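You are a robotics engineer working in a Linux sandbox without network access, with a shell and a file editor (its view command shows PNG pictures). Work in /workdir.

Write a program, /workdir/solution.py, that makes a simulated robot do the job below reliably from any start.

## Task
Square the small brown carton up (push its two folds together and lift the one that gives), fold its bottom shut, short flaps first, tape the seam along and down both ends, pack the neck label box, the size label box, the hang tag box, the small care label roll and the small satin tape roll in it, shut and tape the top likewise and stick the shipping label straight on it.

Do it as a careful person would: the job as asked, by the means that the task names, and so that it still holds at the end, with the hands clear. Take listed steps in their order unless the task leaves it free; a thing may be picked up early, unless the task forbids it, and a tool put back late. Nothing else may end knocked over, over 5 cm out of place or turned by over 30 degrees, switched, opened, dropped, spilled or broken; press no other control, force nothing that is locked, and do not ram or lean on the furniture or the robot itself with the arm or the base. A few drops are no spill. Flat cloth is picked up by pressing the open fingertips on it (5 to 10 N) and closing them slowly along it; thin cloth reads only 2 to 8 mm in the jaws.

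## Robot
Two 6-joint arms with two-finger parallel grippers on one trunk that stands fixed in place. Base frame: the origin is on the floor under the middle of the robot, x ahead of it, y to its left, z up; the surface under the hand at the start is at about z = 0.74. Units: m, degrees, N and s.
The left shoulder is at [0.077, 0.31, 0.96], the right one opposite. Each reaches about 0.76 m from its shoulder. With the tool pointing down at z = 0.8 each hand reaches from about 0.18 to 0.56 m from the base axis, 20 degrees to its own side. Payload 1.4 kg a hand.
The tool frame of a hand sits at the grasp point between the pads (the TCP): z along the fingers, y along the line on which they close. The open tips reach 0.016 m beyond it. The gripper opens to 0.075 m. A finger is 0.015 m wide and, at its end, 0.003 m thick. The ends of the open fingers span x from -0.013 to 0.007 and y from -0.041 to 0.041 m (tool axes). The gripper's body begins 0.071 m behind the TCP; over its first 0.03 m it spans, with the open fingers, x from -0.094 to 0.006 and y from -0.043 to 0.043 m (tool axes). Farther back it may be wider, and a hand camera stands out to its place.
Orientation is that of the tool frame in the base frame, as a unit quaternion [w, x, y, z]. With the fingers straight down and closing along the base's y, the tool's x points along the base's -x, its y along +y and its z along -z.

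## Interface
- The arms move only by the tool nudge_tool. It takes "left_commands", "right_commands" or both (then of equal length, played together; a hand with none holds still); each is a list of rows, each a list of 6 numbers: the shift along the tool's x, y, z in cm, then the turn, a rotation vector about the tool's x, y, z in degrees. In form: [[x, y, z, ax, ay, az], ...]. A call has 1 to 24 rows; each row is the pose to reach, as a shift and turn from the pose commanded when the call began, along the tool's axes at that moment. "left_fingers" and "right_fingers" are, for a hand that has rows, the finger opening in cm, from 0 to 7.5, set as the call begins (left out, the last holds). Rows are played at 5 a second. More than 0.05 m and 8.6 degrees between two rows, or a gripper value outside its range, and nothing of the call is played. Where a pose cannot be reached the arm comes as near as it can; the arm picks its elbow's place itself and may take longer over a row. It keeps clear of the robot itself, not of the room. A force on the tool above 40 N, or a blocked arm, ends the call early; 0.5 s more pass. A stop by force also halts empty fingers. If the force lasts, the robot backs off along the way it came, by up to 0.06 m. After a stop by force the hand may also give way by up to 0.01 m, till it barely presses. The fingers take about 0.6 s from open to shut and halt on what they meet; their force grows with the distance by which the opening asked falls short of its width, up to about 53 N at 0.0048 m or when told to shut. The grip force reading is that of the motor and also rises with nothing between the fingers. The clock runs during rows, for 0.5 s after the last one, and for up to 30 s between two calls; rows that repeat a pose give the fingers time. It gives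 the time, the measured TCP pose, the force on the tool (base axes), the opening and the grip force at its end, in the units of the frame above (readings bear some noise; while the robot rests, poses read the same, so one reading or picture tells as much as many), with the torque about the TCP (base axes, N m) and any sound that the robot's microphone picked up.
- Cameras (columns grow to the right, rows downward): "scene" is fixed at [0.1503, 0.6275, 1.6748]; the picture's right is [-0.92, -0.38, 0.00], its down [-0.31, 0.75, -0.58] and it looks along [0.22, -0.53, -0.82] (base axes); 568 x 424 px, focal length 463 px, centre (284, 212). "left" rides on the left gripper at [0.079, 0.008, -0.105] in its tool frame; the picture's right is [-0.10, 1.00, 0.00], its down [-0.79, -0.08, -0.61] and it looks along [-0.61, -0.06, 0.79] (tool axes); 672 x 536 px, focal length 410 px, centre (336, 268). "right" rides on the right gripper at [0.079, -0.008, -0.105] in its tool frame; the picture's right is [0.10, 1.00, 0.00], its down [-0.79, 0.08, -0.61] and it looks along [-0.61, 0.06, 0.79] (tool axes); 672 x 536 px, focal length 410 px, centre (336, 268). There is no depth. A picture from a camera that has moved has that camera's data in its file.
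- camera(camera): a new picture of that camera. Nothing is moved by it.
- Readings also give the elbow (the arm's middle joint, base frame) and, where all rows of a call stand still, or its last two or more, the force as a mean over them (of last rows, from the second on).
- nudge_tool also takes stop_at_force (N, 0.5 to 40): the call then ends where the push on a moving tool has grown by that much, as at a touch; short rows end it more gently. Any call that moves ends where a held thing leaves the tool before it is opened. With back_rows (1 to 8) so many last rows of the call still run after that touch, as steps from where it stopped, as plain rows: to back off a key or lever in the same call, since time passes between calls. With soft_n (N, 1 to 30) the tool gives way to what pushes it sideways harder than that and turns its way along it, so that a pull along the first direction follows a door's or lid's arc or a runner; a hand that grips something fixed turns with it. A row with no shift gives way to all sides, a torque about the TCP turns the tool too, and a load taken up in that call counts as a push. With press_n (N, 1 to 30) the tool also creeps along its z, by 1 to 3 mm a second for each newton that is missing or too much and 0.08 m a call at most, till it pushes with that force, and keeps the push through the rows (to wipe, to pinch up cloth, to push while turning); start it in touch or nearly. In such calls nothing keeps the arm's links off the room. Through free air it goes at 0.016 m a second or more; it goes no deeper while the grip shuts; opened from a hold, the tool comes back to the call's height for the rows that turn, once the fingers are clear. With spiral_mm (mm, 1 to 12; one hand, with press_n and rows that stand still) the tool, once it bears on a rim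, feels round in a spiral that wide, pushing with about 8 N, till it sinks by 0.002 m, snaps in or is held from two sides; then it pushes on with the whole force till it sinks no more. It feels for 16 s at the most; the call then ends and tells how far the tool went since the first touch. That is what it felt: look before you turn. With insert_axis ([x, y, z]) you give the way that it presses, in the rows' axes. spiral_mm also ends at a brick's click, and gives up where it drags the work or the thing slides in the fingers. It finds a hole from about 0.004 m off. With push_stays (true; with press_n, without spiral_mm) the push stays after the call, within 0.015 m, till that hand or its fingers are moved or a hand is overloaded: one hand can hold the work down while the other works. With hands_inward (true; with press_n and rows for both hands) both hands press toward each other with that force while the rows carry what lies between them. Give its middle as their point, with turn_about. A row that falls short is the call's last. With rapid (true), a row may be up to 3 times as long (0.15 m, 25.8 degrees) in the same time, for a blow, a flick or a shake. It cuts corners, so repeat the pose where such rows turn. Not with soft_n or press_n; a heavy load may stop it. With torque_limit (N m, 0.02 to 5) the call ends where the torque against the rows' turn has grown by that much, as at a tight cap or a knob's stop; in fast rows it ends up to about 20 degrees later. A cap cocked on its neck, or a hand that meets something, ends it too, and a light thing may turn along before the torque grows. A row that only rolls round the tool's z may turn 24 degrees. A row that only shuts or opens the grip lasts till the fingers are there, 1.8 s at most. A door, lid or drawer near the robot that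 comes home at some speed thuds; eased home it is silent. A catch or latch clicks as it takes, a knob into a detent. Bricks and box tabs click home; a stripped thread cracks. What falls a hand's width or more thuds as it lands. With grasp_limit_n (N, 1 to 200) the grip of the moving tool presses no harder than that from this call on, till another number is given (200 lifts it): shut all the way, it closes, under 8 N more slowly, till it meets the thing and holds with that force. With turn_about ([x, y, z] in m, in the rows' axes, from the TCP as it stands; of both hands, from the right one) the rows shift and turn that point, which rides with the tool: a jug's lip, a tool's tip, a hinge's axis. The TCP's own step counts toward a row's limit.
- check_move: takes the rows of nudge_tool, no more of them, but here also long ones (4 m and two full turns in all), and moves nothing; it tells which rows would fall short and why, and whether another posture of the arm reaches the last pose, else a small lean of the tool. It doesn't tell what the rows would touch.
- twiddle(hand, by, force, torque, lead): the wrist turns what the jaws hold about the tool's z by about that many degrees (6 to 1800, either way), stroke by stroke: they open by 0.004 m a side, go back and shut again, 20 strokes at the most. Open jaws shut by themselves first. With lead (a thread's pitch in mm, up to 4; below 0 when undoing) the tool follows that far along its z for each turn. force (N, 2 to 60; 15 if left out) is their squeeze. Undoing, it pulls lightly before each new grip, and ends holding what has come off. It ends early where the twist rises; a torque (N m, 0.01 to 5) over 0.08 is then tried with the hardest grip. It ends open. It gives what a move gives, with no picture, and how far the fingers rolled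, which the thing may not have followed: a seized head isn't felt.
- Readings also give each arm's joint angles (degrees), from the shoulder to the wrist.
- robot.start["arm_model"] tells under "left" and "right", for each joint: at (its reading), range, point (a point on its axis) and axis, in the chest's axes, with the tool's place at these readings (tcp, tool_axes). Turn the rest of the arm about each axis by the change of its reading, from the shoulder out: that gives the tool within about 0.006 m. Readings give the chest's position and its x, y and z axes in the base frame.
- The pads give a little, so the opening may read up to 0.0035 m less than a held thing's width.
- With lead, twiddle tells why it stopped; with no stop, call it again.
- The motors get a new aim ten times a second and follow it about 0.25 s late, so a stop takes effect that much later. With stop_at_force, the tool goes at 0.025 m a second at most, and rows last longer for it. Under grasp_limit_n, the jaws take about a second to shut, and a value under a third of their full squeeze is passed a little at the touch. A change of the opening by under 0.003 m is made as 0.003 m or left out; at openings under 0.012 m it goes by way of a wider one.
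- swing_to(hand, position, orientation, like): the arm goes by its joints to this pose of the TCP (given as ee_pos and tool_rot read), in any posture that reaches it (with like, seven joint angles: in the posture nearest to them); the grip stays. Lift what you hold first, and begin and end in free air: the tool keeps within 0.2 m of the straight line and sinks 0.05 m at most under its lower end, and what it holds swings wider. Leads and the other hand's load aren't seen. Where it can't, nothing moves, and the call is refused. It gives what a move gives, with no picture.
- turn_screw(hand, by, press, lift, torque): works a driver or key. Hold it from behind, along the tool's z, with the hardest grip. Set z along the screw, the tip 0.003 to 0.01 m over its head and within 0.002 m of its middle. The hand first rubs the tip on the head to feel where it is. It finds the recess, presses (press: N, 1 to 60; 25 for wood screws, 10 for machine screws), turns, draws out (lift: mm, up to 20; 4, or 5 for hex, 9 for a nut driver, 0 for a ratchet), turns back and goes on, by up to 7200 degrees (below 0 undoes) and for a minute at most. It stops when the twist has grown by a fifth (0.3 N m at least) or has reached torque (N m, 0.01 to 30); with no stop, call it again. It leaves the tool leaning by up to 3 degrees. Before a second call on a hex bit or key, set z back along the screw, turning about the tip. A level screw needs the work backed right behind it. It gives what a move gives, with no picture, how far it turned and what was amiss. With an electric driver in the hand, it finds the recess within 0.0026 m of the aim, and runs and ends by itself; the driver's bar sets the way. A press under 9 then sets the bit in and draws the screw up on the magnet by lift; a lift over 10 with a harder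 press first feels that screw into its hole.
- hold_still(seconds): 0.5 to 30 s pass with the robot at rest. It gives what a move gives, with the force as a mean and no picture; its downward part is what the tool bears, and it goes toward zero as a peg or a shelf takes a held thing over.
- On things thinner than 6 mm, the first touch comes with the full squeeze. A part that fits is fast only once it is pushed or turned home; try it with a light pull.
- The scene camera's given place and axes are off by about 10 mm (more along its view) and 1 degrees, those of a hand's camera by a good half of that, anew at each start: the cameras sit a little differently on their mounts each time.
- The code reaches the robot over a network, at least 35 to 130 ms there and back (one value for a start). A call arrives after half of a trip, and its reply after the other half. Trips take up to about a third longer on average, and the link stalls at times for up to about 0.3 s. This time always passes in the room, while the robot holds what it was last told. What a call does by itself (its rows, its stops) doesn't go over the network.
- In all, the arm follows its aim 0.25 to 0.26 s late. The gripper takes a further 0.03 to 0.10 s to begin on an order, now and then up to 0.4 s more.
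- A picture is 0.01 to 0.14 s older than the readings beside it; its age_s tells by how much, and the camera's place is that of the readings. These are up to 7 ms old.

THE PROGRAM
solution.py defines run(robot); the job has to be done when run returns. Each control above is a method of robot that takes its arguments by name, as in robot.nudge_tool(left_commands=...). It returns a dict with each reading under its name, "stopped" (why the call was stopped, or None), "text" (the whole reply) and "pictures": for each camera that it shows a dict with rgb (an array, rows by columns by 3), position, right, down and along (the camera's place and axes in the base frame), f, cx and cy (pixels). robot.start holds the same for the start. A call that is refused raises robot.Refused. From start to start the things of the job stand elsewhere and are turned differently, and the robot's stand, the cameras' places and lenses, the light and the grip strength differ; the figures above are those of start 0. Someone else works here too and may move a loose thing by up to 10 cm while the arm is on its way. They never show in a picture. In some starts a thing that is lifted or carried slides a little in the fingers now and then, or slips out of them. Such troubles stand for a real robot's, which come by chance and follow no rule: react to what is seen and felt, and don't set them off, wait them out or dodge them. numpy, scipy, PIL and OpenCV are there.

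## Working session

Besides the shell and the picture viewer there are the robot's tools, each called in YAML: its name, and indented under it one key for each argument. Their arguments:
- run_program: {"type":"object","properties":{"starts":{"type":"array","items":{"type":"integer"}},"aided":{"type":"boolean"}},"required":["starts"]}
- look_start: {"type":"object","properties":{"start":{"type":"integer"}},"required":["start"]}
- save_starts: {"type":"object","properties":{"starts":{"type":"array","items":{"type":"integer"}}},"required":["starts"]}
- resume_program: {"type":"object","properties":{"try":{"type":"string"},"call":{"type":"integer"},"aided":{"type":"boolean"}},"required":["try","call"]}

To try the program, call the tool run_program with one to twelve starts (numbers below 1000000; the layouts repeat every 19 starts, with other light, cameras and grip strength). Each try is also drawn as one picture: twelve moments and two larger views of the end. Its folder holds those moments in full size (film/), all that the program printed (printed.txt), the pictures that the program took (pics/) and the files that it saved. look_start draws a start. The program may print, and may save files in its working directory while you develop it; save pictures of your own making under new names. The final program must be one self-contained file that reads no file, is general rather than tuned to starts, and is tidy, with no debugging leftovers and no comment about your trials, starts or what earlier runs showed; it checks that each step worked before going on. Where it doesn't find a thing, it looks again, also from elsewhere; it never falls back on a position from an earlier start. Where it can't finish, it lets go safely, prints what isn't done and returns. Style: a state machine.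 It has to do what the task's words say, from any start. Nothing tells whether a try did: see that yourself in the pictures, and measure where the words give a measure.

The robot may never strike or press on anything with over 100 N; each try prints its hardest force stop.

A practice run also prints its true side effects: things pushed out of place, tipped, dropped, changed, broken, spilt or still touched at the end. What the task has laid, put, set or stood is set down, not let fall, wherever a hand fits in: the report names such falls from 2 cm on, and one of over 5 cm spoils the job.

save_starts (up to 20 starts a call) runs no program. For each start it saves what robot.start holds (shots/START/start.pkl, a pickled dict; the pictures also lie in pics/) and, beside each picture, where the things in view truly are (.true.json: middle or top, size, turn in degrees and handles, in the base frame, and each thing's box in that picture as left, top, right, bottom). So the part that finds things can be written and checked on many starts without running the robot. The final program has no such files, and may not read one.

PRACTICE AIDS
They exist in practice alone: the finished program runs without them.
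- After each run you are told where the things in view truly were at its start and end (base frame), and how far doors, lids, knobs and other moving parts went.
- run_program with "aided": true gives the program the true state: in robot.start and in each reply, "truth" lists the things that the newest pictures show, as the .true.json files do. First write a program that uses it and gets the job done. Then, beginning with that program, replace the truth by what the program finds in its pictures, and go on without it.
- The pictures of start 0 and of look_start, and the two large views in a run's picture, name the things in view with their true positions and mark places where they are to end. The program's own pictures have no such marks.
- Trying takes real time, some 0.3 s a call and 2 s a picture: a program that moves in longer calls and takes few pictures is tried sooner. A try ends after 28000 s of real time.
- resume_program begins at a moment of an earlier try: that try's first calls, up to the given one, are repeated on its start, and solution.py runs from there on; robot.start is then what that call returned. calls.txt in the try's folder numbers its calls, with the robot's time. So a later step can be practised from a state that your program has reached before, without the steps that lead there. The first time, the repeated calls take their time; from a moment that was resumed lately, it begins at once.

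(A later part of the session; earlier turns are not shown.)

run_program:
  starts: [0,3,5,7,9,10,11,14]
  aided: true

```text
start 0: the program ran to its end; ended at 360 s after 205 calls; force stops 0; side effects: none; picture: runs/080_start0/film.png
truly, at the start (base frame, m): small brown carton middle [0.391, -0.098, 0.742], turned -87.0 degrees; neck label box middle [0.6, -0.098, 0.757], turned 15.0 degrees; small brown carton inside top [0.347, -0.1, 0.818], turned -87.0 degrees; size label box middle [0.469, 0.23, 0.755], turned -1.0 degrees; hang tag box middle [0.553, 0.065, 0.758], turned -7.0 degrees; small care label roll middle [0.398, 0.107, 0.756], turned 32.0 degrees; small satin tape roll middle [0.622, 0.155, 0.756], turned -75.0 degrees; shipping label middle [0.736, -0.398, 0.815], turned -77.0 degrees; small brown carton back bottom flap middle [0.31, -0.252, 0.751], turned to 0.0 degrees (shut 90.0, open 0.0); small brown carton back wall middle [0.399, -0.248, 0.751], turned to 178.0 degrees (shut 90.0, open 0.0); small brown carton front bottom flap middle [0.303, -0.103, 0.742], turned to 0.0 degrees (shut 90.0, open 0.0); small brown carton left bottom flap middle [0.305, -0.067, 0.748], turned to 0.0 degrees (shut 90.0, open 0.0); small brown carton left wall middle [0.39, -0.063, 0.748], turned to 2.0 degrees (shut 90.0, open 0.0); small brown carton back top flap middle [0.488, -0.243, 0.751], turned to 0.0 degrees (shut 90.0, open 0.0); small brown carton front top flap middle [0.48, -0.094, 0.742], turned to 0.0 degrees (shut 90.0, open 0.0); small brown carton left top flap middle [0.475, -0.059, 0.748], turned to 0.0 degrees (shut 90.0, open 0.0)
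truly, at the end (base frame, m): small brown carton middle [0.471, 0.17, 0.011], turned -113.0 degrees; neck label box middle [0.67, 0.236, 0.757], turned -36.0 degrees; size label box middle [0.504, 0.303, 0.755], turned -60.0 degrees; hang tag box middle [0.382, 0.321, 0.758], turned 34.0 degrees; small care label roll middle [0.646, 0.06, 0.756], turned 39.0 degrees; small satin tape roll middle [0.622, 0.155, 0.756], turned -75.0 degrees; shipping label middle [0.736, -0.398, 0.815], turned -77.0 degrees
truly, parts that move: small brown carton back bottom flap turns from 90 (shut) to 0 (open) degrees: 0 at the start, 0 to 1 on the way, 0.5 at the end; small brown carton back wall turns from 90 (shut) to 0 (open) degrees: 178 at the start, 177.6 to 178 on the way, 178 at the end; small brown carton front bottom flap turns from 90 (shut) to 0 (open) degrees: 0 at the start, -1.1 to 1 on the way, 1 at the end; small brown carton left bottom flap turns from 90 (shut) to 0 (open) degrees: 0 at the start, -1.6 to 0.7 on the way, -0.4 at the end; small brown carton left wall turns from 90 (shut) to 0 (open) degrees: 2 at the start, 2 to 2.4 on the way, 2 at the end; small brown carton back top flap turns from 90 (shut) to 0 (open) degrees: 0 at the start, 0 to 0.8 on the way, 0.8 at the end; small brown carton front top flap turns from 90 (shut) to 0 (open) degrees: 0 at the start, -0.2 to 0.4 on the way, 0.2 at the end; small brown carton left top flap turns from 90 (shut) to 0 (open) degrees: 0 at the start, -0.1 to 0.6 on the way, -0 at the end
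208 square_up: the fold did not give
220 review_tube: the carton does not look as it should
236 review_tube: the carton does not look as it should
253 drag_blank: the carton does not look as it should
296 square_up: the fold did not give
340 square_up: the fold did not give
352 review_tube: the carton does not look as it should
end 21 review_tube 0

start 3: the program ran to its end; ended at 1098 s after 598 calls; force stops 0; side effects: none; picture: runs/080_start3/film.png
truly, at the start (base frame, m): small brown carton middle [0.42, -0.015, 0.742], turned -90.0 degrees; neck label box middle [0.3, 0.376, 0.757], turned -133.0 degrees; small brown carton inside top [0.375, -0.015, 0.818], turned -90.0 degrees; size label box middle [0.315, 0.215, 0.755], turned 57.0 degrees; hang tag box middle [0.492, 0.145, 0.758], turned -1.0 degrees; small care label roll middle [0.595, 0.227, 0.756], turned 124.0 degrees; small satin tape roll middle [0.611, -0.019, 0.756], turned -65.0 degrees; shipping label middle [0.583, -0.345, 0.815], turned -90.0 degrees; small brown carton back bottom flap middle [0.331, -0.165, 0.751], turned to 0.0 degrees (shut 90.0, open 0.0); small brown carton front bottom flap middle [0.331, -0.015, 0.742], turned to 0.0 degrees (shut 90.0, open 0.0); small brown carton left bottom flap middle [0.335, 0.02, 0.748], turned to 0.0 degrees (shut 90.0, open 0.0); small brown carton right bottom flap middle [0.335, -0.2, 0.744], turned to -0.0 degrees (shut 90.0, open 0.0); small brown carton back wall middle [0.42, -0.165, 0.751], turned to 178.0 degrees (shut 90.0, open 0.0); small brown carton left wall middle [0.42, 0.02, 0.748], turned to 2.0 degrees (shut 90.0, open 0.0); small brown carton right wall middle [0.42, -0.2, 0.744],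 turned to 2.0 degrees (shut 90.0, open 0.0); small brown carton back top flap middle [0.509, -0.165, 0.751], turned to 0.0 degrees (shut 90.0, open 0.0)
truly, at the end (base frame, m): small brown carton middle [0.488, 0.039, 0.792], turned -45.0 degrees; shipping label middle [0.46, 0.01, 0.845], turned 45.0 degrees; red tape gun middle [0.434, -0.48, 0.769], turned 2.0 degrees; label feeder middle [0.616, -0.345, 0.777], turned -90.0 degrees; small brown carton back wall middle [0.383, -0.074, 0.792], turned to 92.4 degrees (shut 90.0, open 0.0); small brown carton left wall middle [0.357, 0.062, 0.792], turned to 87.6 degrees (shut 90.0, open 0.0); small brown carton back top flap middle [0.41, -0.047, 0.843], turned to 90.0 degrees (shut 90.0, open 0.0); small brown carton left top flap middle [0.385, 0.036, 0.839], turned to 89.9 degrees (shut 90.0, open 0.0); small brown carton right top flap middle [0.486, -0.071, 0.839], turned to 89.9 degrees (shut 90.0, open 0.0); small brown carton right wall middle [0.514, -0.097, 0.792], turned to 87.6 degrees (shut 90.0, open 0.0)
truly, parts that move: small brown carton back bottom flap turns from 90 (shut) to 0 (open) degrees: 0 at the start, -14.2 to 90.3 on the way, 90 at the end; small brown carton front bottom flap turns from 90 (shut) to 0 (open) degrees: 0 at the start, 0 to 90.3 on the way, 90 at the end; small brown carton left bottom flap turns from 90 (shut) to 0 (open) degrees: 0 at the start, -0.6 to 103.1 on the way, 89.7 at the end; small brown carton right bottom flap turns from 90 (shut) to 0 (open) degrees: -0 at the start, -1.1 to 113.6 on the way, 89.7 at the end; small brown carton back wall turns from 90 (shut) to 0 (open) degrees: 178 at the start, 45 to 178 on the way, 92.4 at the end; small brown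 carton left wall turns from 90 (shut) to 0 (open) degrees: 2 at the start, 2 to 135 on the way, 87.6 at the end; small brown carton right wall turns from 90 (shut) to 0 (open) degrees: 2 at the start, 2 to 135 on the way, 87.6 at the end; small brown carton back top flap turns from 90 (shut) to 0 (open) degrees: 0 at the start, -0.1 to 90.3 on the way, 90 at the end
184 square_up: the fold did not give
202 review_tube: the carton does not look as it should
1001 stick_label: the shipping label was not found
end 57 None 6

start 5: the program ran to its end; ended at 1076 s after 575 calls; force stops 0; side effects: none; picture: runs/080_start5/film.png
truly, at the start (base frame, m): small brown carton middle [0.444, -0.13, 0.742], turned -74.0 degrees; neck label box middle [0.505, 0.1, 0.757], turned 74.0 degrees; small brown carton inside top [0.401, -0.142, 0.818], turned -74.0 degrees; size label box middle [0.597, 0.041, 0.755], turned -98.0 degrees; hang tag box middle [0.528, 0.247, 0.758], turned 2.0 degrees; small care label roll middle [0.397, 0.094, 0.756], turned -67.0 degrees; small satin tape roll middle [0.359, 0.185, 0.756], turned -109.0 degrees; shipping label middle [0.627, -0.404, 0.815], turned -117.0 degrees; small brown carton left bottom flap middle [0.353, -0.119, 0.748], turned to 0.0 degrees (shut 90.0, open 0.0); small brown carton front bottom flap middle [0.358, -0.154, 0.742], turned to 0.0 degrees (shut 90.0, open 0.0); small brown carton left wall middle [0.435, -0.096, 0.748], turned to 2.0 degrees (shut 90.0, open 0.0); small brown carton back bottom flap middle [0.399, -0.298, 0.751], turned to 0.0 degrees (shut 90.0, open 0.0); small brown carton right bottom flap middle [0.412, -0.331, 0.744], turned to -0.0 degrees (shut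 90.0, open 0.0); small brown carton back wall middle [0.484, -0.274, 0.751], turned to 178.0 degrees (shut 90.0, open 0.0); small brown carton left top flap middle [0.516, -0.073, 0.748], turned to 0.0 degrees (shut 90.0, open 0.0); small brown carton front top flap middle [0.53, -0.106, 0.742], turned to 0.0 degrees (shut 90.0, open 0.0)
truly, at the end (base frame, m): small brown carton middle [0.474, 0.011, 0.792], turned -68.0 degrees; shipping label middle [0.435, -0.008, 0.845], turned 22.0 degrees; red tape gun middle [0.486, -0.6, 0.769], turned -10.0 degrees; small brown carton right top flap middle [0.431, -0.09, 0.839], turned to 89.9 degrees (shut 90.0, open 0.0); small brown carton right wall middle [0.446, -0.125, 0.792], turned to 87.5 degrees (shut 90.0, open 0.0); small brown carton left wall middle [0.362, 0.082, 0.792], turned to 87.5 degrees (shut 90.0, open 0.0); small brown carton back top flap middle [0.37, -0.039, 0.843], turned to 90.0 degrees (shut 90.0, open 0.0); small brown carton back wall middle [0.334, -0.053, 0.792], turned to 92.5 degrees (shut 90.0, open 0.0); small brown carton left top flap middle [0.378, 0.048, 0.839], turned to 89.9 degrees (shut 90.0, open 0.0); label feeder middle [0.656, -0.419, 0.777], turned -117.0 degrees
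truly, parts that move: small brown carton left bottom flap turns from 90 (shut) to 0 (open) degrees: 0 at the start, -0.6 to 105.1 on the way, 89.7 at the end; small brown carton front bottom flap turns from 90 (shut) to 0 (open) degrees: 0 at the start, -0.4 to 90.3 on the way, 90 at the end; small brown carton left wall turns from 90 (shut) to 0 (open) degrees: 2 at the start, 2 to 135 on the way, 87.5 at the end; small brown carton back bottom flap turns from 90 (shut) to 0 (open) degrees: 0 at the start, -14 to 90.3 on the way, 90 at the end; small brown carton right bottom flap turns from 90 (shut) to 0 (open) degrees: -0 at the start, -0.4 to 115.8 on the way, 89.7 at the end; small brown carton back wall turns from 90 (shut) to 0 (open) degrees: 178 at the start, 45 to 178 on the way, 92.5 at the end; small brown carton left top flap turns from 90 (shut) to 0 (open) degrees: 0 at the start, -1.4 to 99.9 on the way, 89.9 at the end; small brown carton front top flap turns from 90 (shut) to 0 (open) degrees: 0 at the start, -2.6 to 90.3 on the way, 90.2 at the end
224 square_up: the fold did not give
end 56 None 6

start 7: the program ran to its end; ended at 307 s after 182 calls; force stops 0; side effects: ship carton right is still touched; ship carton right bottom is still touched; picture: runs/080_start7/film.png
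truly, at the start (base frame, m): small brown carton middle [0.335, -0.004, 0.742], turned -87.0 degrees; neck label box middle [0.322, 0.181, 0.757], turned -19.0 degrees; small brown carton inside top [0.29, -0.006, 0.818], turned -87.0 degrees; size label box middle [0.365, 0.431, 0.755], turned -167.0 degrees; hang tag box middle [0.584, 0.002, 0.758], turned -90.0 degrees; small care label roll middle [0.416, 0.265, 0.756], turned -94.0 degrees; small satin tape roll middle [0.654, 0.303, 0.756], turned -13.0 degrees; shipping label middle [0.667, -0.318, 0.815], turned -88.0 degrees; small brown carton front bottom flap middle [0.246, -0.008, 0.742], turned to 0.0 degrees (shut 90.0, open 0.0); small brown carton left bottom flap middle [0.248, 0.027, 0.748], turned to 0.0 degrees (shut 90.0, open 0.0); small brown carton left wall middle [0.333, 0.032, 0.748], turned to 2.0 degrees (shut 90.0, open 0.0); small brown carton back bottom flap middle [0.254, -0.158, 0.751], turned to 0.0 degrees (shut 90.0, open 0.0); small brown carton back wall middle [0.343, -0.153, 0.751], turned to 178.0 degrees (shut 90.0, open 0.0); small brown carton left top flap middle [0.418, 0.036, 0.748], turned to 0.0 degrees (shut 90.0, open 0.0); small brown carton front top flap middle [0.423, 0.001, 0.742], turned to 0.0 degrees (shut 90.0, open 0.0); small brown carton back top flap middle [0.431, -0.148, 0.751], turned to 0.0 degrees (shut 90.0, open 0.0)
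truly, at the end (base frame, m): small brown carton middle [0.328, -0.046, 0.795], turned -139.0 degrees; neck label box middle [0.287, 0.195, 0.757], turned -55.0 degrees; small brown carton inside top [0.328, -0.013, 0.878], turned -139.0 degrees; size label box middle [0.365, 0.431, 0.755], turned -167.0 degrees; hang tag box middle [0.546, 0.311, 0.758], turned -58.0 degrees; small care label roll middle [0.423, 0.274, 0.756], turned -88.0 degrees; small satin tape roll middle [0.654, 0.303, 0.756], turned -13.0 degrees; shipping label middle [0.667, -0.318, 0.815], turned -88.0 degrees; small brown carton left bottom flap middle [0.306, 0.041, 0.812], turned to -0.2 degrees (shut 90.0, open 0.0); small brown carton front bottom flap middle [0.276, 0.023, 0.816], turned to 0.3 degrees (shut 90.0, open 0.0); small brown carton back wall middle [0.221, -0.141, 0.842], turned to 178.0 degrees (shut 90.0, open 0.0); small brown carton back top flap middle [0.273, -0.21, 0.822], turned to 0.1 degrees (shut 90.0, open 0.0); small brown carton left wall middle [0.356, -0.024, 0.793], turned to 2.0 degrees (shut 90.0, open 0.0); small brown carton back bottom flap middle [0.169, -0.072, 0.862], turned to 0.1 degrees (shut 90.0, open 0.0); small brown carton front top flap middle [0.381, -0.115, 0.776], turned to 1.7 degrees (shut 90.0, open 0.0); small brown carton left top flap middle [0.406, -0.09, 0.774], turned to -1.3 degrees (shut 90.0, open 0.0)
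truly, parts that move: small brown carton front bottom flap turns from 90 (shut) to 0 (open) degrees: 0 at the start, -0.3 to 0.3 on the way, 0.3 at the end; small brown carton left bottom flap turns from 90 (shut) to 0 (open) degrees: 0 at the start, -0.2 to 0.6 on the way, -0.2 at the end; small brown carton left wall turns from 90 (shut) to 0 (open) degrees: 2 at the start, 2 to 2 on the way, 2 at the end; small brown carton back bottom flap turns from 90 (shut) to 0 (open) degrees: 0 at the start, 0 to 0.8 on the way, 0.1 at the end; small brown carton back wall turns from 90 (shut) to 0 (open) degrees: 178 at the start, 178 to 178 on the way, 178 at the end; small brown carton left top flap turns from 90 (shut) to 0 (open) degrees: 0 at the start, -1.3 to 0 on the way, -1.3 at the end; small brown carton front top flap turns from 90 (shut) to 0 (open) degrees: 0 at the start, 0 to 1.8 on the way, 1.7 at the end; small brown carton back top flap turns from 90 (shut) to 0 (open) degrees: 0 at the start, -0.1 to 0.1 on the way, 0.1 at the end
135 clear_space: a move was stopped (stopped in row 2 (left hand): the held thing left the tool; the commanded pose is now the measured one)
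176 square_up: the fold did not give
193 review_tube: the carton does not look as it should
248 square_up: the fold did not give
262 review_tube: the carton does not look as it should
282 review_tube: the carton does not look as it should
299 review_tube: the carton does not look as it should
end 17 review_tube 0

start 9: the program ran to its end; ended at 491 s after 282 calls; force stops 0; side effects: none; picture: runs/080_start9/film.png
truly, at the start (base frame, m): small brown carton middle [0.348, 0.054, 0.742], turned -92.0 degrees; neck label box middle [0.33, 0.415, 0.757], turned -146.0 degrees; small brown carton inside top [0.304, 0.056, 0.818], turned -92.0 degrees; size label box middle [0.58, 0.444, 0.755], turned -122.0 degrees; hang tag box middle [0.463, 0.244, 0.758], turned 116.0 degrees; small care label roll middle [0.346, 0.282, 0.756], turned -72.0 degrees; small satin tape roll middle [0.451, 0.374, 0.756], turned -168.0 degrees; shipping label middle [0.646, -0.269, 0.815], turned -98.0 degrees; small brown carton back bottom flap middle [0.254, -0.092, 0.751], turned to 0.0 degrees (shut 90.0, open 0.0); small brown carton front bottom flap middle [0.26, 0.057, 0.742], turned to 0.0 degrees (shut 90.0, open 0.0); small brown carton back wall middle [0.343, -0.096, 0.751], turned to 178.0 degrees (shut 90.0, open 0.0); small brown carton left bottom flap middle [0.265, 0.092, 0.748], turned to 0.0 degrees (shut 90.0, open 0.0); small brown carton left wall middle [0.35, 0.089, 0.748], turned to 2.0 degrees (shut 90.0, open 0.0); small brown carton back top flap middle [0.431, -0.099, 0.751], turned to 0.0 degrees (shut 90.0, open 0.0); small brown carton front top flap middle [0.437, 0.051, 0.742], turned to 0.0 degrees (shut 90.0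, open 0.0); small brown carton left top flap middle [0.435, 0.086, 0.748], turned to 0.0 degrees (shut 90.0, open 0.0)
truly, at the end (base frame, m): small brown carton middle [0.395, 0.238, 0.866], turned -75.0 degrees; neck label box middle [0.33, 0.415, 0.757], turned -146.0 degrees; small brown carton inside top [0.469, 0.258, 0.911], turned -75.0 degrees; size label box middle [0.58, 0.444, 0.755], turned -122.0 degrees; hang tag box middle [0.608, 0.29, 0.758], turned 112.0 degrees; small care label roll middle [0.324, 0.301, 0.756], turned -68.0 degrees; small satin tape roll middle [0.451, 0.399, 0.756], turned -147.0 degrees; shipping label middle [0.646, -0.269, 0.815], turned -98.0 degrees; small brown carton front bottom flap middle [0.424, 0.246, 0.941], turned to 52.2 degrees (shut 90.0, open 0.0); small brown carton right bottom flap middle [0.488, 0.186, 0.915], turned to 87.2 degrees (shut 90.0, open 0.0); small brown carton back bottom flap middle [0.514, 0.269, 0.94], turned to 52.5 degrees (shut 90.0, open 0.0); small brown carton left bottom flap middle [0.45, 0.329, 0.915], turned to 87.2 degrees (shut 90.0, open 0.0); small brown carton right wall middle [0.498, 0.149, 0.866], turned to 89.9 degrees (shut 90.0, open 0.0); small brown carton left wall middle [0.441, 0.366, 0.866], turned to 89.9 degrees (shut 90.0, open 0.0); small brown carton back wall middle [0.544, 0.277, 0.866], turned to 90.1 degrees (shut 90.0, open 0.0); small brown carton front top flap middle [0.394, 0.238, 0.778], turned to -1.3 degrees (shut 90.0, open 0.0)
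truly, parts that move: small brown carton back bottom flap turns from 90 (shut) to 0 (open) degrees: 0 at the start, -14.1 to 90.3 on the way, 52.5 at the end; small brown carton front bottom flap turns from 90 (shut) to 0 (open) degrees: 0 at the start, 0 to 90.3 on the way, 52.2 at the end; small brown carton back wall turns from 90 (shut) to 0 (open) degrees: 178 at the start, 45 to 178 on the way, 90.1 at the end; small brown carton left bottom flap turns from 90 (shut) to 0 (open) degrees: 0 at the start, -0.7 to 105.4 on the way, 87.2 at the end; small brown carton left wall turns from 90 (shut) to 0 (open) degrees: 2 at the start, 2 to 135 on the way, 89.9 at the end; small brown carton back top flap turns from 90 (shut) to 0 (open) degrees: 0 at the start, -0.1 to 0.3 on the way, 0 at the end; small brown carton front top flap turns from 90 (shut) to 0 (open) degrees: 0 at the start, -1.3 to 1.8 on the way, -1.3 at the end; small brown carton left top flap turns from 90 (shut) to 0 (open) degrees: 0 at the start, -1.3 to 0.2 on the way, 0.2 at the end
368 the tape was not heard to catch
412 tape: the tape broke on the way
444 tape: a move was stopped (stopped in row 23 (right hand): the arm was blocked; the commanded pose is now the measured one)
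463 fold_far_flap: the left hand cannot reach a pose
469 fold_far_flap: the left hand cannot reach a pose
476 fold_far_flap: the left hand cannot reach a pose
481 fold_far_flap: the left hand cannot reach a pose
487 fold_far_flap: the left hand cannot reach a pose
end 31 review_flaps 1

start 10: the program ran to its end; ended at 305 s after 189 calls; force stops 0; side effects: none; picture: runs/080_start10/film.png
truly, at the start (base frame, m): small brown carton middle [0.367, -0.033, 0.742], turned -82.0 degrees; neck label box middle [0.343, 0.209, 0.757], turned 81.0 degrees; small brown carton inside top [0.323, -0.04, 0.818], turned -82.0 degrees; size label box middle [0.221, 0.184, 0.755], turned -72.0 degrees; hang tag box middle [0.524, 0.115, 0.758], turned -171.0 degrees; small satin tape roll middle [0.487, 0.372, 0.756], turned 29.0 degrees; shipping label middle [0.597, -0.297, 0.815], turned -93.0 degrees; small brown carton left bottom flap middle [0.278, -0.011, 0.748], turned to 0.0 degrees (shut 90.0, open 0.0); small brown carton front bottom flap middle [0.279, -0.046, 0.742], turned to 0.0 degrees (shut 90.0, open 0.0); small brown carton left wall middle [0.362, 0.002, 0.748], turned to 2.0 degrees (shut 90.0, open 0.0); small brown carton back bottom flap middle [0.301, -0.194, 0.751], turned to 0.0 degrees (shut 90.0, open 0.0); small brown carton back wall middle [0.388, -0.181, 0.751], turned to 178.0 degrees (shut 90.0, open 0.0); small brown carton left top flap middle [0.446, 0.014, 0.748], turned to 0.0 degrees (shut 90.0, open 0.0); small brown carton right bottom flap middle [0.31, -0.228, 0.744], turned to -0.0 degrees (shut 90.0, open 0.0); small brown carton front top flap middle [0.455, -0.02, 0.742], turned to 0.0 degrees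 (shut 90.0, open 0.0); small brown carton right wall middle [0.394, -0.216, 0.744], turned to 2.0 degrees (shut 90.0, open 0.0)
truly, at the end (base frame, m): small brown carton middle [0.372, 0.043, 0.774], turned -91.0 degrees; neck label box middle [0.293, 0.262, 0.757], turned 111.0 degrees; small brown carton inside top [0.328, 0.033, 0.851], turned -91.0 degrees; hang tag box middle [0.568, 0.263, 0.758], turned 116.0 degrees; small care label roll middle [0.288, 0.385, 0.756], turned -104.0 degrees; small satin tape roll middle [0.487, 0.372, 0.756], turned 29.0 degrees; shipping label middle [0.597, -0.297, 0.815], turned -93.0 degrees; small brown carton left wall middle [0.373, 0.077, 0.786], turned to 2.0 degrees (shut 90.0, open 0.0); small brown carton left bottom flap middle [0.288, 0.079, 0.788], turned to 0.1 degrees (shut 90.0, open 0.0); small brown carton left top flap middle [0.458, 0.075, 0.785], turned to -1.0 degrees (shut 90.0, open 0.0); small brown carton front bottom flap middle [0.283, 0.045, 0.777], turned to 0.3 degrees (shut 90.0, open 0.0); small brown carton front top flap middle [0.46, 0.041, 0.773], turned to 1.1 degrees (shut 90.0, open 0.0); small brown carton right wall middle [0.367, -0.141, 0.751], turned to 2.0 degrees (shut 90.0, open 0.0); small brown carton right bottom flap middle [0.282, -0.139, 0.753], turned to -0.1 degrees (shut 90.0, open 0.0); red tape gun middle [0.355, -0.525, 0.769], turned 0.0 degrees; small brown carton back wall middle [0.368, -0.107, 0.762], turned to 178.0 degrees (shut 90.0, open 0.0)
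truly, parts that move: small brown carton left bottom flap turns from 90 (shut) to 0 (open) degrees: 0 at the start, -10.2 to 0.2 on the way, 0.1 at the end; small brown carton front bottom flap turns from 90 (shut) to 0 (open) degrees: 0 at the start, 0 to 11 on the way, 0.3 at the end; small brown carton left wall turns from 90 (shut) to 0 (open) degrees: 2 at the start, 2 to 2 on the way, 2 at the end; small brown carton back bottom flap turns from 90 (shut) to 0 (open) degrees: 0 at the start, -6.8 to 0.6 on the way, 0.6 at the end; small brown carton back wall turns from 90 (shut) to 0 (open) degrees: 178 at the start, 178 to 178 on the way, 178 at the end; small brown carton left top flap turns from 90 (shut) to 0 (open) degrees: 0 at the start, -1.2 to 0 on the way, -1 at the end; small brown carton right bottom flap turns from 90 (shut) to 0 (open) degrees: -0 at the start, -0.1 to 0.4 on the way, -0.1 at the end; small brown carton front top flap turns from 90 (shut) to 0 (open) degrees: 0 at the start, 0 to 1.3 on the way, 1.1 at the end
181 square_up: the fold did not give
195 review_tube: the carton does not look as it should
241 square_up: the fold did not give
254 review_tube: the carton does not look as it should
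268 review_tube: the carton does not look as it should
290 drag_blank: the carton does not look as it should
300 drag_blank: the carton does not look as it should
end 18 drag_blank 0

start 11: the program ran to its end; ended at 947 s after 501 calls; force stops 0; side effects: none; picture: runs/080_start11/film.png
truly, at the start (base frame, m): small brown carton middle [0.417, -0.082, 0.742], turned -86.0 degrees; neck label box middle [0.559, 0.243, 0.757], turned 61.0 degrees; small brown carton inside top [0.372, -0.085, 0.818], turned -86.0 degrees; size label box middle [0.266, 0.254, 0.755], turned -112.0 degrees; hang tag box middle [0.353, 0.115, 0.758], turned 98.0 degrees; small care label roll middle [0.385, 0.277, 0.756], turned 178.0 degrees; small satin tape roll middle [0.517, 0.112, 0.756], turned 46.0 degrees; shipping label middle [0.599, -0.407, 0.815], turned -103.0 degrees; red tape gun middle [0.382, -0.491, 0.769], turned -11.0 degrees; small brown carton left bottom flap middle [0.33, -0.052, 0.748], turned to 0.0 degrees (shut 90.0, open 0.0); small brown carton right bottom flap middle [0.343, -0.272, 0.744], turned to -0.0 degrees (shut 90.0, open 0.0); small brown carton left wall middle [0.414, -0.047, 0.748], turned to 2.0 degrees (shut 90.0, open 0.0); small brown carton back bottom flap middle [0.337, -0.237, 0.751], turned to 0.0 degrees (shut 90.0, open 0.0); small brown carton front bottom flap middle [0.328, -0.088, 0.742], turned to 0.0 degrees (shut 90.0, open 0.0); small brown carton right wall middle [0.428, -0.267, 0.744], turned to 2.0 degrees (shut 90.0, open 0.0); small brown carton left top flap middle [0.499, -0.042, 0.748], turned to 0.0 degrees (shut 90.0, open 0.0)
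truly, at the end (base frame, m): small brown carton middle [0.482, 0.042, 0.792], turned -45.0 degrees; shipping label middle [0.457, 0.012, 0.845], turned 46.0 degrees; red tape gun middle [0.38, -0.494, 0.769], turned -11.0 degrees; label feeder middle [0.631, -0.415, 0.777], turned -103.0 degrees; small brown carton back wall middle [0.379, -0.072, 0.792], turned to 92.6 degrees (shut 90.0, open 0.0); small brown carton left wall middle [0.351, 0.064, 0.792], turned to 87.4 degrees (shut 90.0, open 0.0); small brown carton back top flap middle [0.406, -0.045, 0.843], turned to 90.0 degrees (shut 90.0, open 0.0); small brown carton left top flap middle [0.379, 0.038, 0.839], turned to 89.9 degrees (shut 90.0, open 0.0); small brown carton right top flap middle [0.482, -0.068, 0.839], turned to 89.9 degrees (shut 90.0, open 0.0); small brown carton right wall middle [0.51, -0.094, 0.792], turned to 87.4 degrees (shut 90.0, open 0.0)
truly, parts that move: small brown carton left bottom flap turns from 90 (shut) to 0 (open) degrees: 0 at the start, -0.3 to 104.2 on the way, 89.7 at the end; small brown carton right bottom flap turns from 90 (shut) to 0 (open) degrees: -0 at the start, -0.3 to 114.3 on the way, 89.7 at the end; small brown carton left wall turns from 90 (shut) to 0 (open) degrees: 2 at the start, 2 to 135 on the way, 87.4 at the end; small brown carton back bottom flap turns from 90 (shut) to 0 (open) degrees: 0 at the start, -13.4 to 90.3 on the way, 90 at the end; small brown carton front bottom flap turns from 90 (shut) to 0 (open) degrees: 0 at the start, 0 to 90.3 on the way, 90 at the end; small brown carton right wall turns from 90 (shut) to 0 (open) degrees: 2 at the start, 2 to 135 on the way, 87.4 at the end; small brown carton left top flap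 turns from 90 (shut) to 0 (open) degrees: 0 at the start, -1.2 to 102.6 on the way, 89.9 at the end; small brown carton back wall turns from 90 (shut) to 0 (open) degrees: 178 at the start, 45 to 178 on the way, 92.6 at the end
end 51 None 6

start 14: the program ran to its end; ended at 353 s after 219 calls; force stops 0; side effects: none; picture: runs/080_start14/film.png
truly, at the start (base frame, m): small brown carton middle [0.399, 0.006, 0.742], turned -87.0 degrees; neck label box middle [0.381, 0.353, 0.757], turned 173.0 degrees; small brown carton inside top [0.355, 0.003, 0.818], turned -87.0 degrees; size label box middle [0.625, 0.164, 0.755], turned -144.0 degrees; hang tag box middle [0.655, 0.045, 0.758], turned 31.0 degrees; small care label roll middle [0.618, 0.35, 0.756], turned -60.0 degrees; small satin tape roll middle [0.444, 0.221, 0.756], turned -117.0 degrees; shipping label middle [0.671, -0.231, 0.815], turned -107.0 degrees; small brown carton back bottom flap middle [0.319, -0.149, 0.751], turned to 0.0 degrees (shut 90.0, open 0.0); small brown carton front bottom flap middle [0.311, 0.001, 0.742], turned to 0.0 degrees (shut 90.0, open 0.0); small brown carton left bottom flap middle [0.313, 0.036, 0.748], turned to 0.0 degrees (shut 90.0, open 0.0); small brown carton back wall middle [0.407, -0.144, 0.751], turned to 178.0 degrees (shut 90.0, open 0.0); small brown carton left wall middle [0.398, 0.041, 0.748], turned to 2.0 degrees (shut 90.0, open 0.0); small brown carton back top flap middle [0.496, -0.139, 0.751], turned to 0.0 degrees (shut 90.0, open 0.0); small brown carton front top flap middle [0.488, 0.01, 0.742], turned to 0.0 degrees (shut 90.0, open 0.0); small brown carton left top flap middle [0.482, 0.045,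 0.748], turned to 0.0 degrees (shut 90.0, open 0.0)
truly, at the end (base frame, m): small brown carton middle [0.324, 0.222, 0.759], turned -75.0 degrees; neck label box middle [0.382, 0.367, 0.757], turned 165.0 degrees; size label box middle [0.625, 0.164, 0.755], turned -144.0 degrees; hang tag box middle [0.535, 0.311, 0.758], turned -53.0 degrees; small care label roll middle [0.618, 0.35, 0.756], turned -60.0 degrees; small satin tape roll middle [0.475, 0.4, 0.756], turned -92.0 degrees; shipping label middle [0.671, -0.231, 0.815], turned -107.0 degrees; small brown carton back wall middle [0.345, 0.127, 0.877], turned to 122.2 degrees (shut 90.0, open 0.0); small brown carton left wall middle [0.305, 0.281, 0.834], turned to 57.8 degrees (shut 90.0, open 0.0); small brown carton back top flap middle [0.43, 0.15, 0.88], turned to 0.1 degrees (shut 90.0, open 0.0); small brown carton back bottom flap middle [0.259, 0.104, 0.874], turned to -0.0 degrees (shut 90.0, open 0.0); small brown carton left top flap middle [0.387, 0.303, 0.837], turned to 0.2 degrees (shut 90.0, open 0.0); small brown carton left bottom flap middle [0.223, 0.259, 0.831], turned to 0.7 degrees (shut 90.0, open 0.0); small brown carton right wall middle [0.363, 0.068, 0.802], turned to 57.8 degrees (shut 90.0, open 0.0); small brown carton right top flap middle [0.445, 0.09, 0.805], turned to 1.1 degrees (shut 90.0, open 0.0); small brown carton front top flap middle [0.41, 0.245, 0.763], turned to 1.3 degrees (shut 90.0, open 0.0)
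truly, parts that move: small brown carton back bottom flap turns from 90 (shut) to 0 (open) degrees: 0 at the start, 0 to 0 on the way, -0 at the end; small brown carton front bottom flap turns from 90 (shut) to 0 (open) degrees: 0 at the start, 0 to 1 on the way, 1 at the end; small brown carton left bottom flap turns from 90 (shut) to 0 (open) degrees: 0 at the start, 0 to 0.7 on the way, 0.7 at the end; small brown carton back wall turns from 90 (shut) to 0 (open) degrees: 178 at the start, 59 to 178 on the way, 122.2 at the end; small brown carton left wall turns from 90 (shut) to 0 (open) degrees: 2 at the start, 2 to 121 on the way, 57.8 at the end; small brown carton back top flap turns from 90 (shut) to 0 (open) degrees: 0 at the start, 0 to 0.1 on the way, 0.1 at the end; small brown carton front top flap turns from 90 (shut) to 0 (open) degrees: 0 at the start, 0 to 1.3 on the way, 1.3 at the end; small brown carton left top flap turns from 90 (shut) to 0 (open) degrees: 0 at the start, 0 to 0.2 on the way, 0.2 at the end
194 square_up: the fold did not give
266 review_tube: the carton does not look as it should
282 review_tube: the carton does not look as it should
296 review_tube: the carton does not look as it should
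310 review_tube: the carton does not look as it should
329 review_tube: the carton does not look as it should
347 review_tube: the carton does not look as it should
end 15 withdraw 0
```

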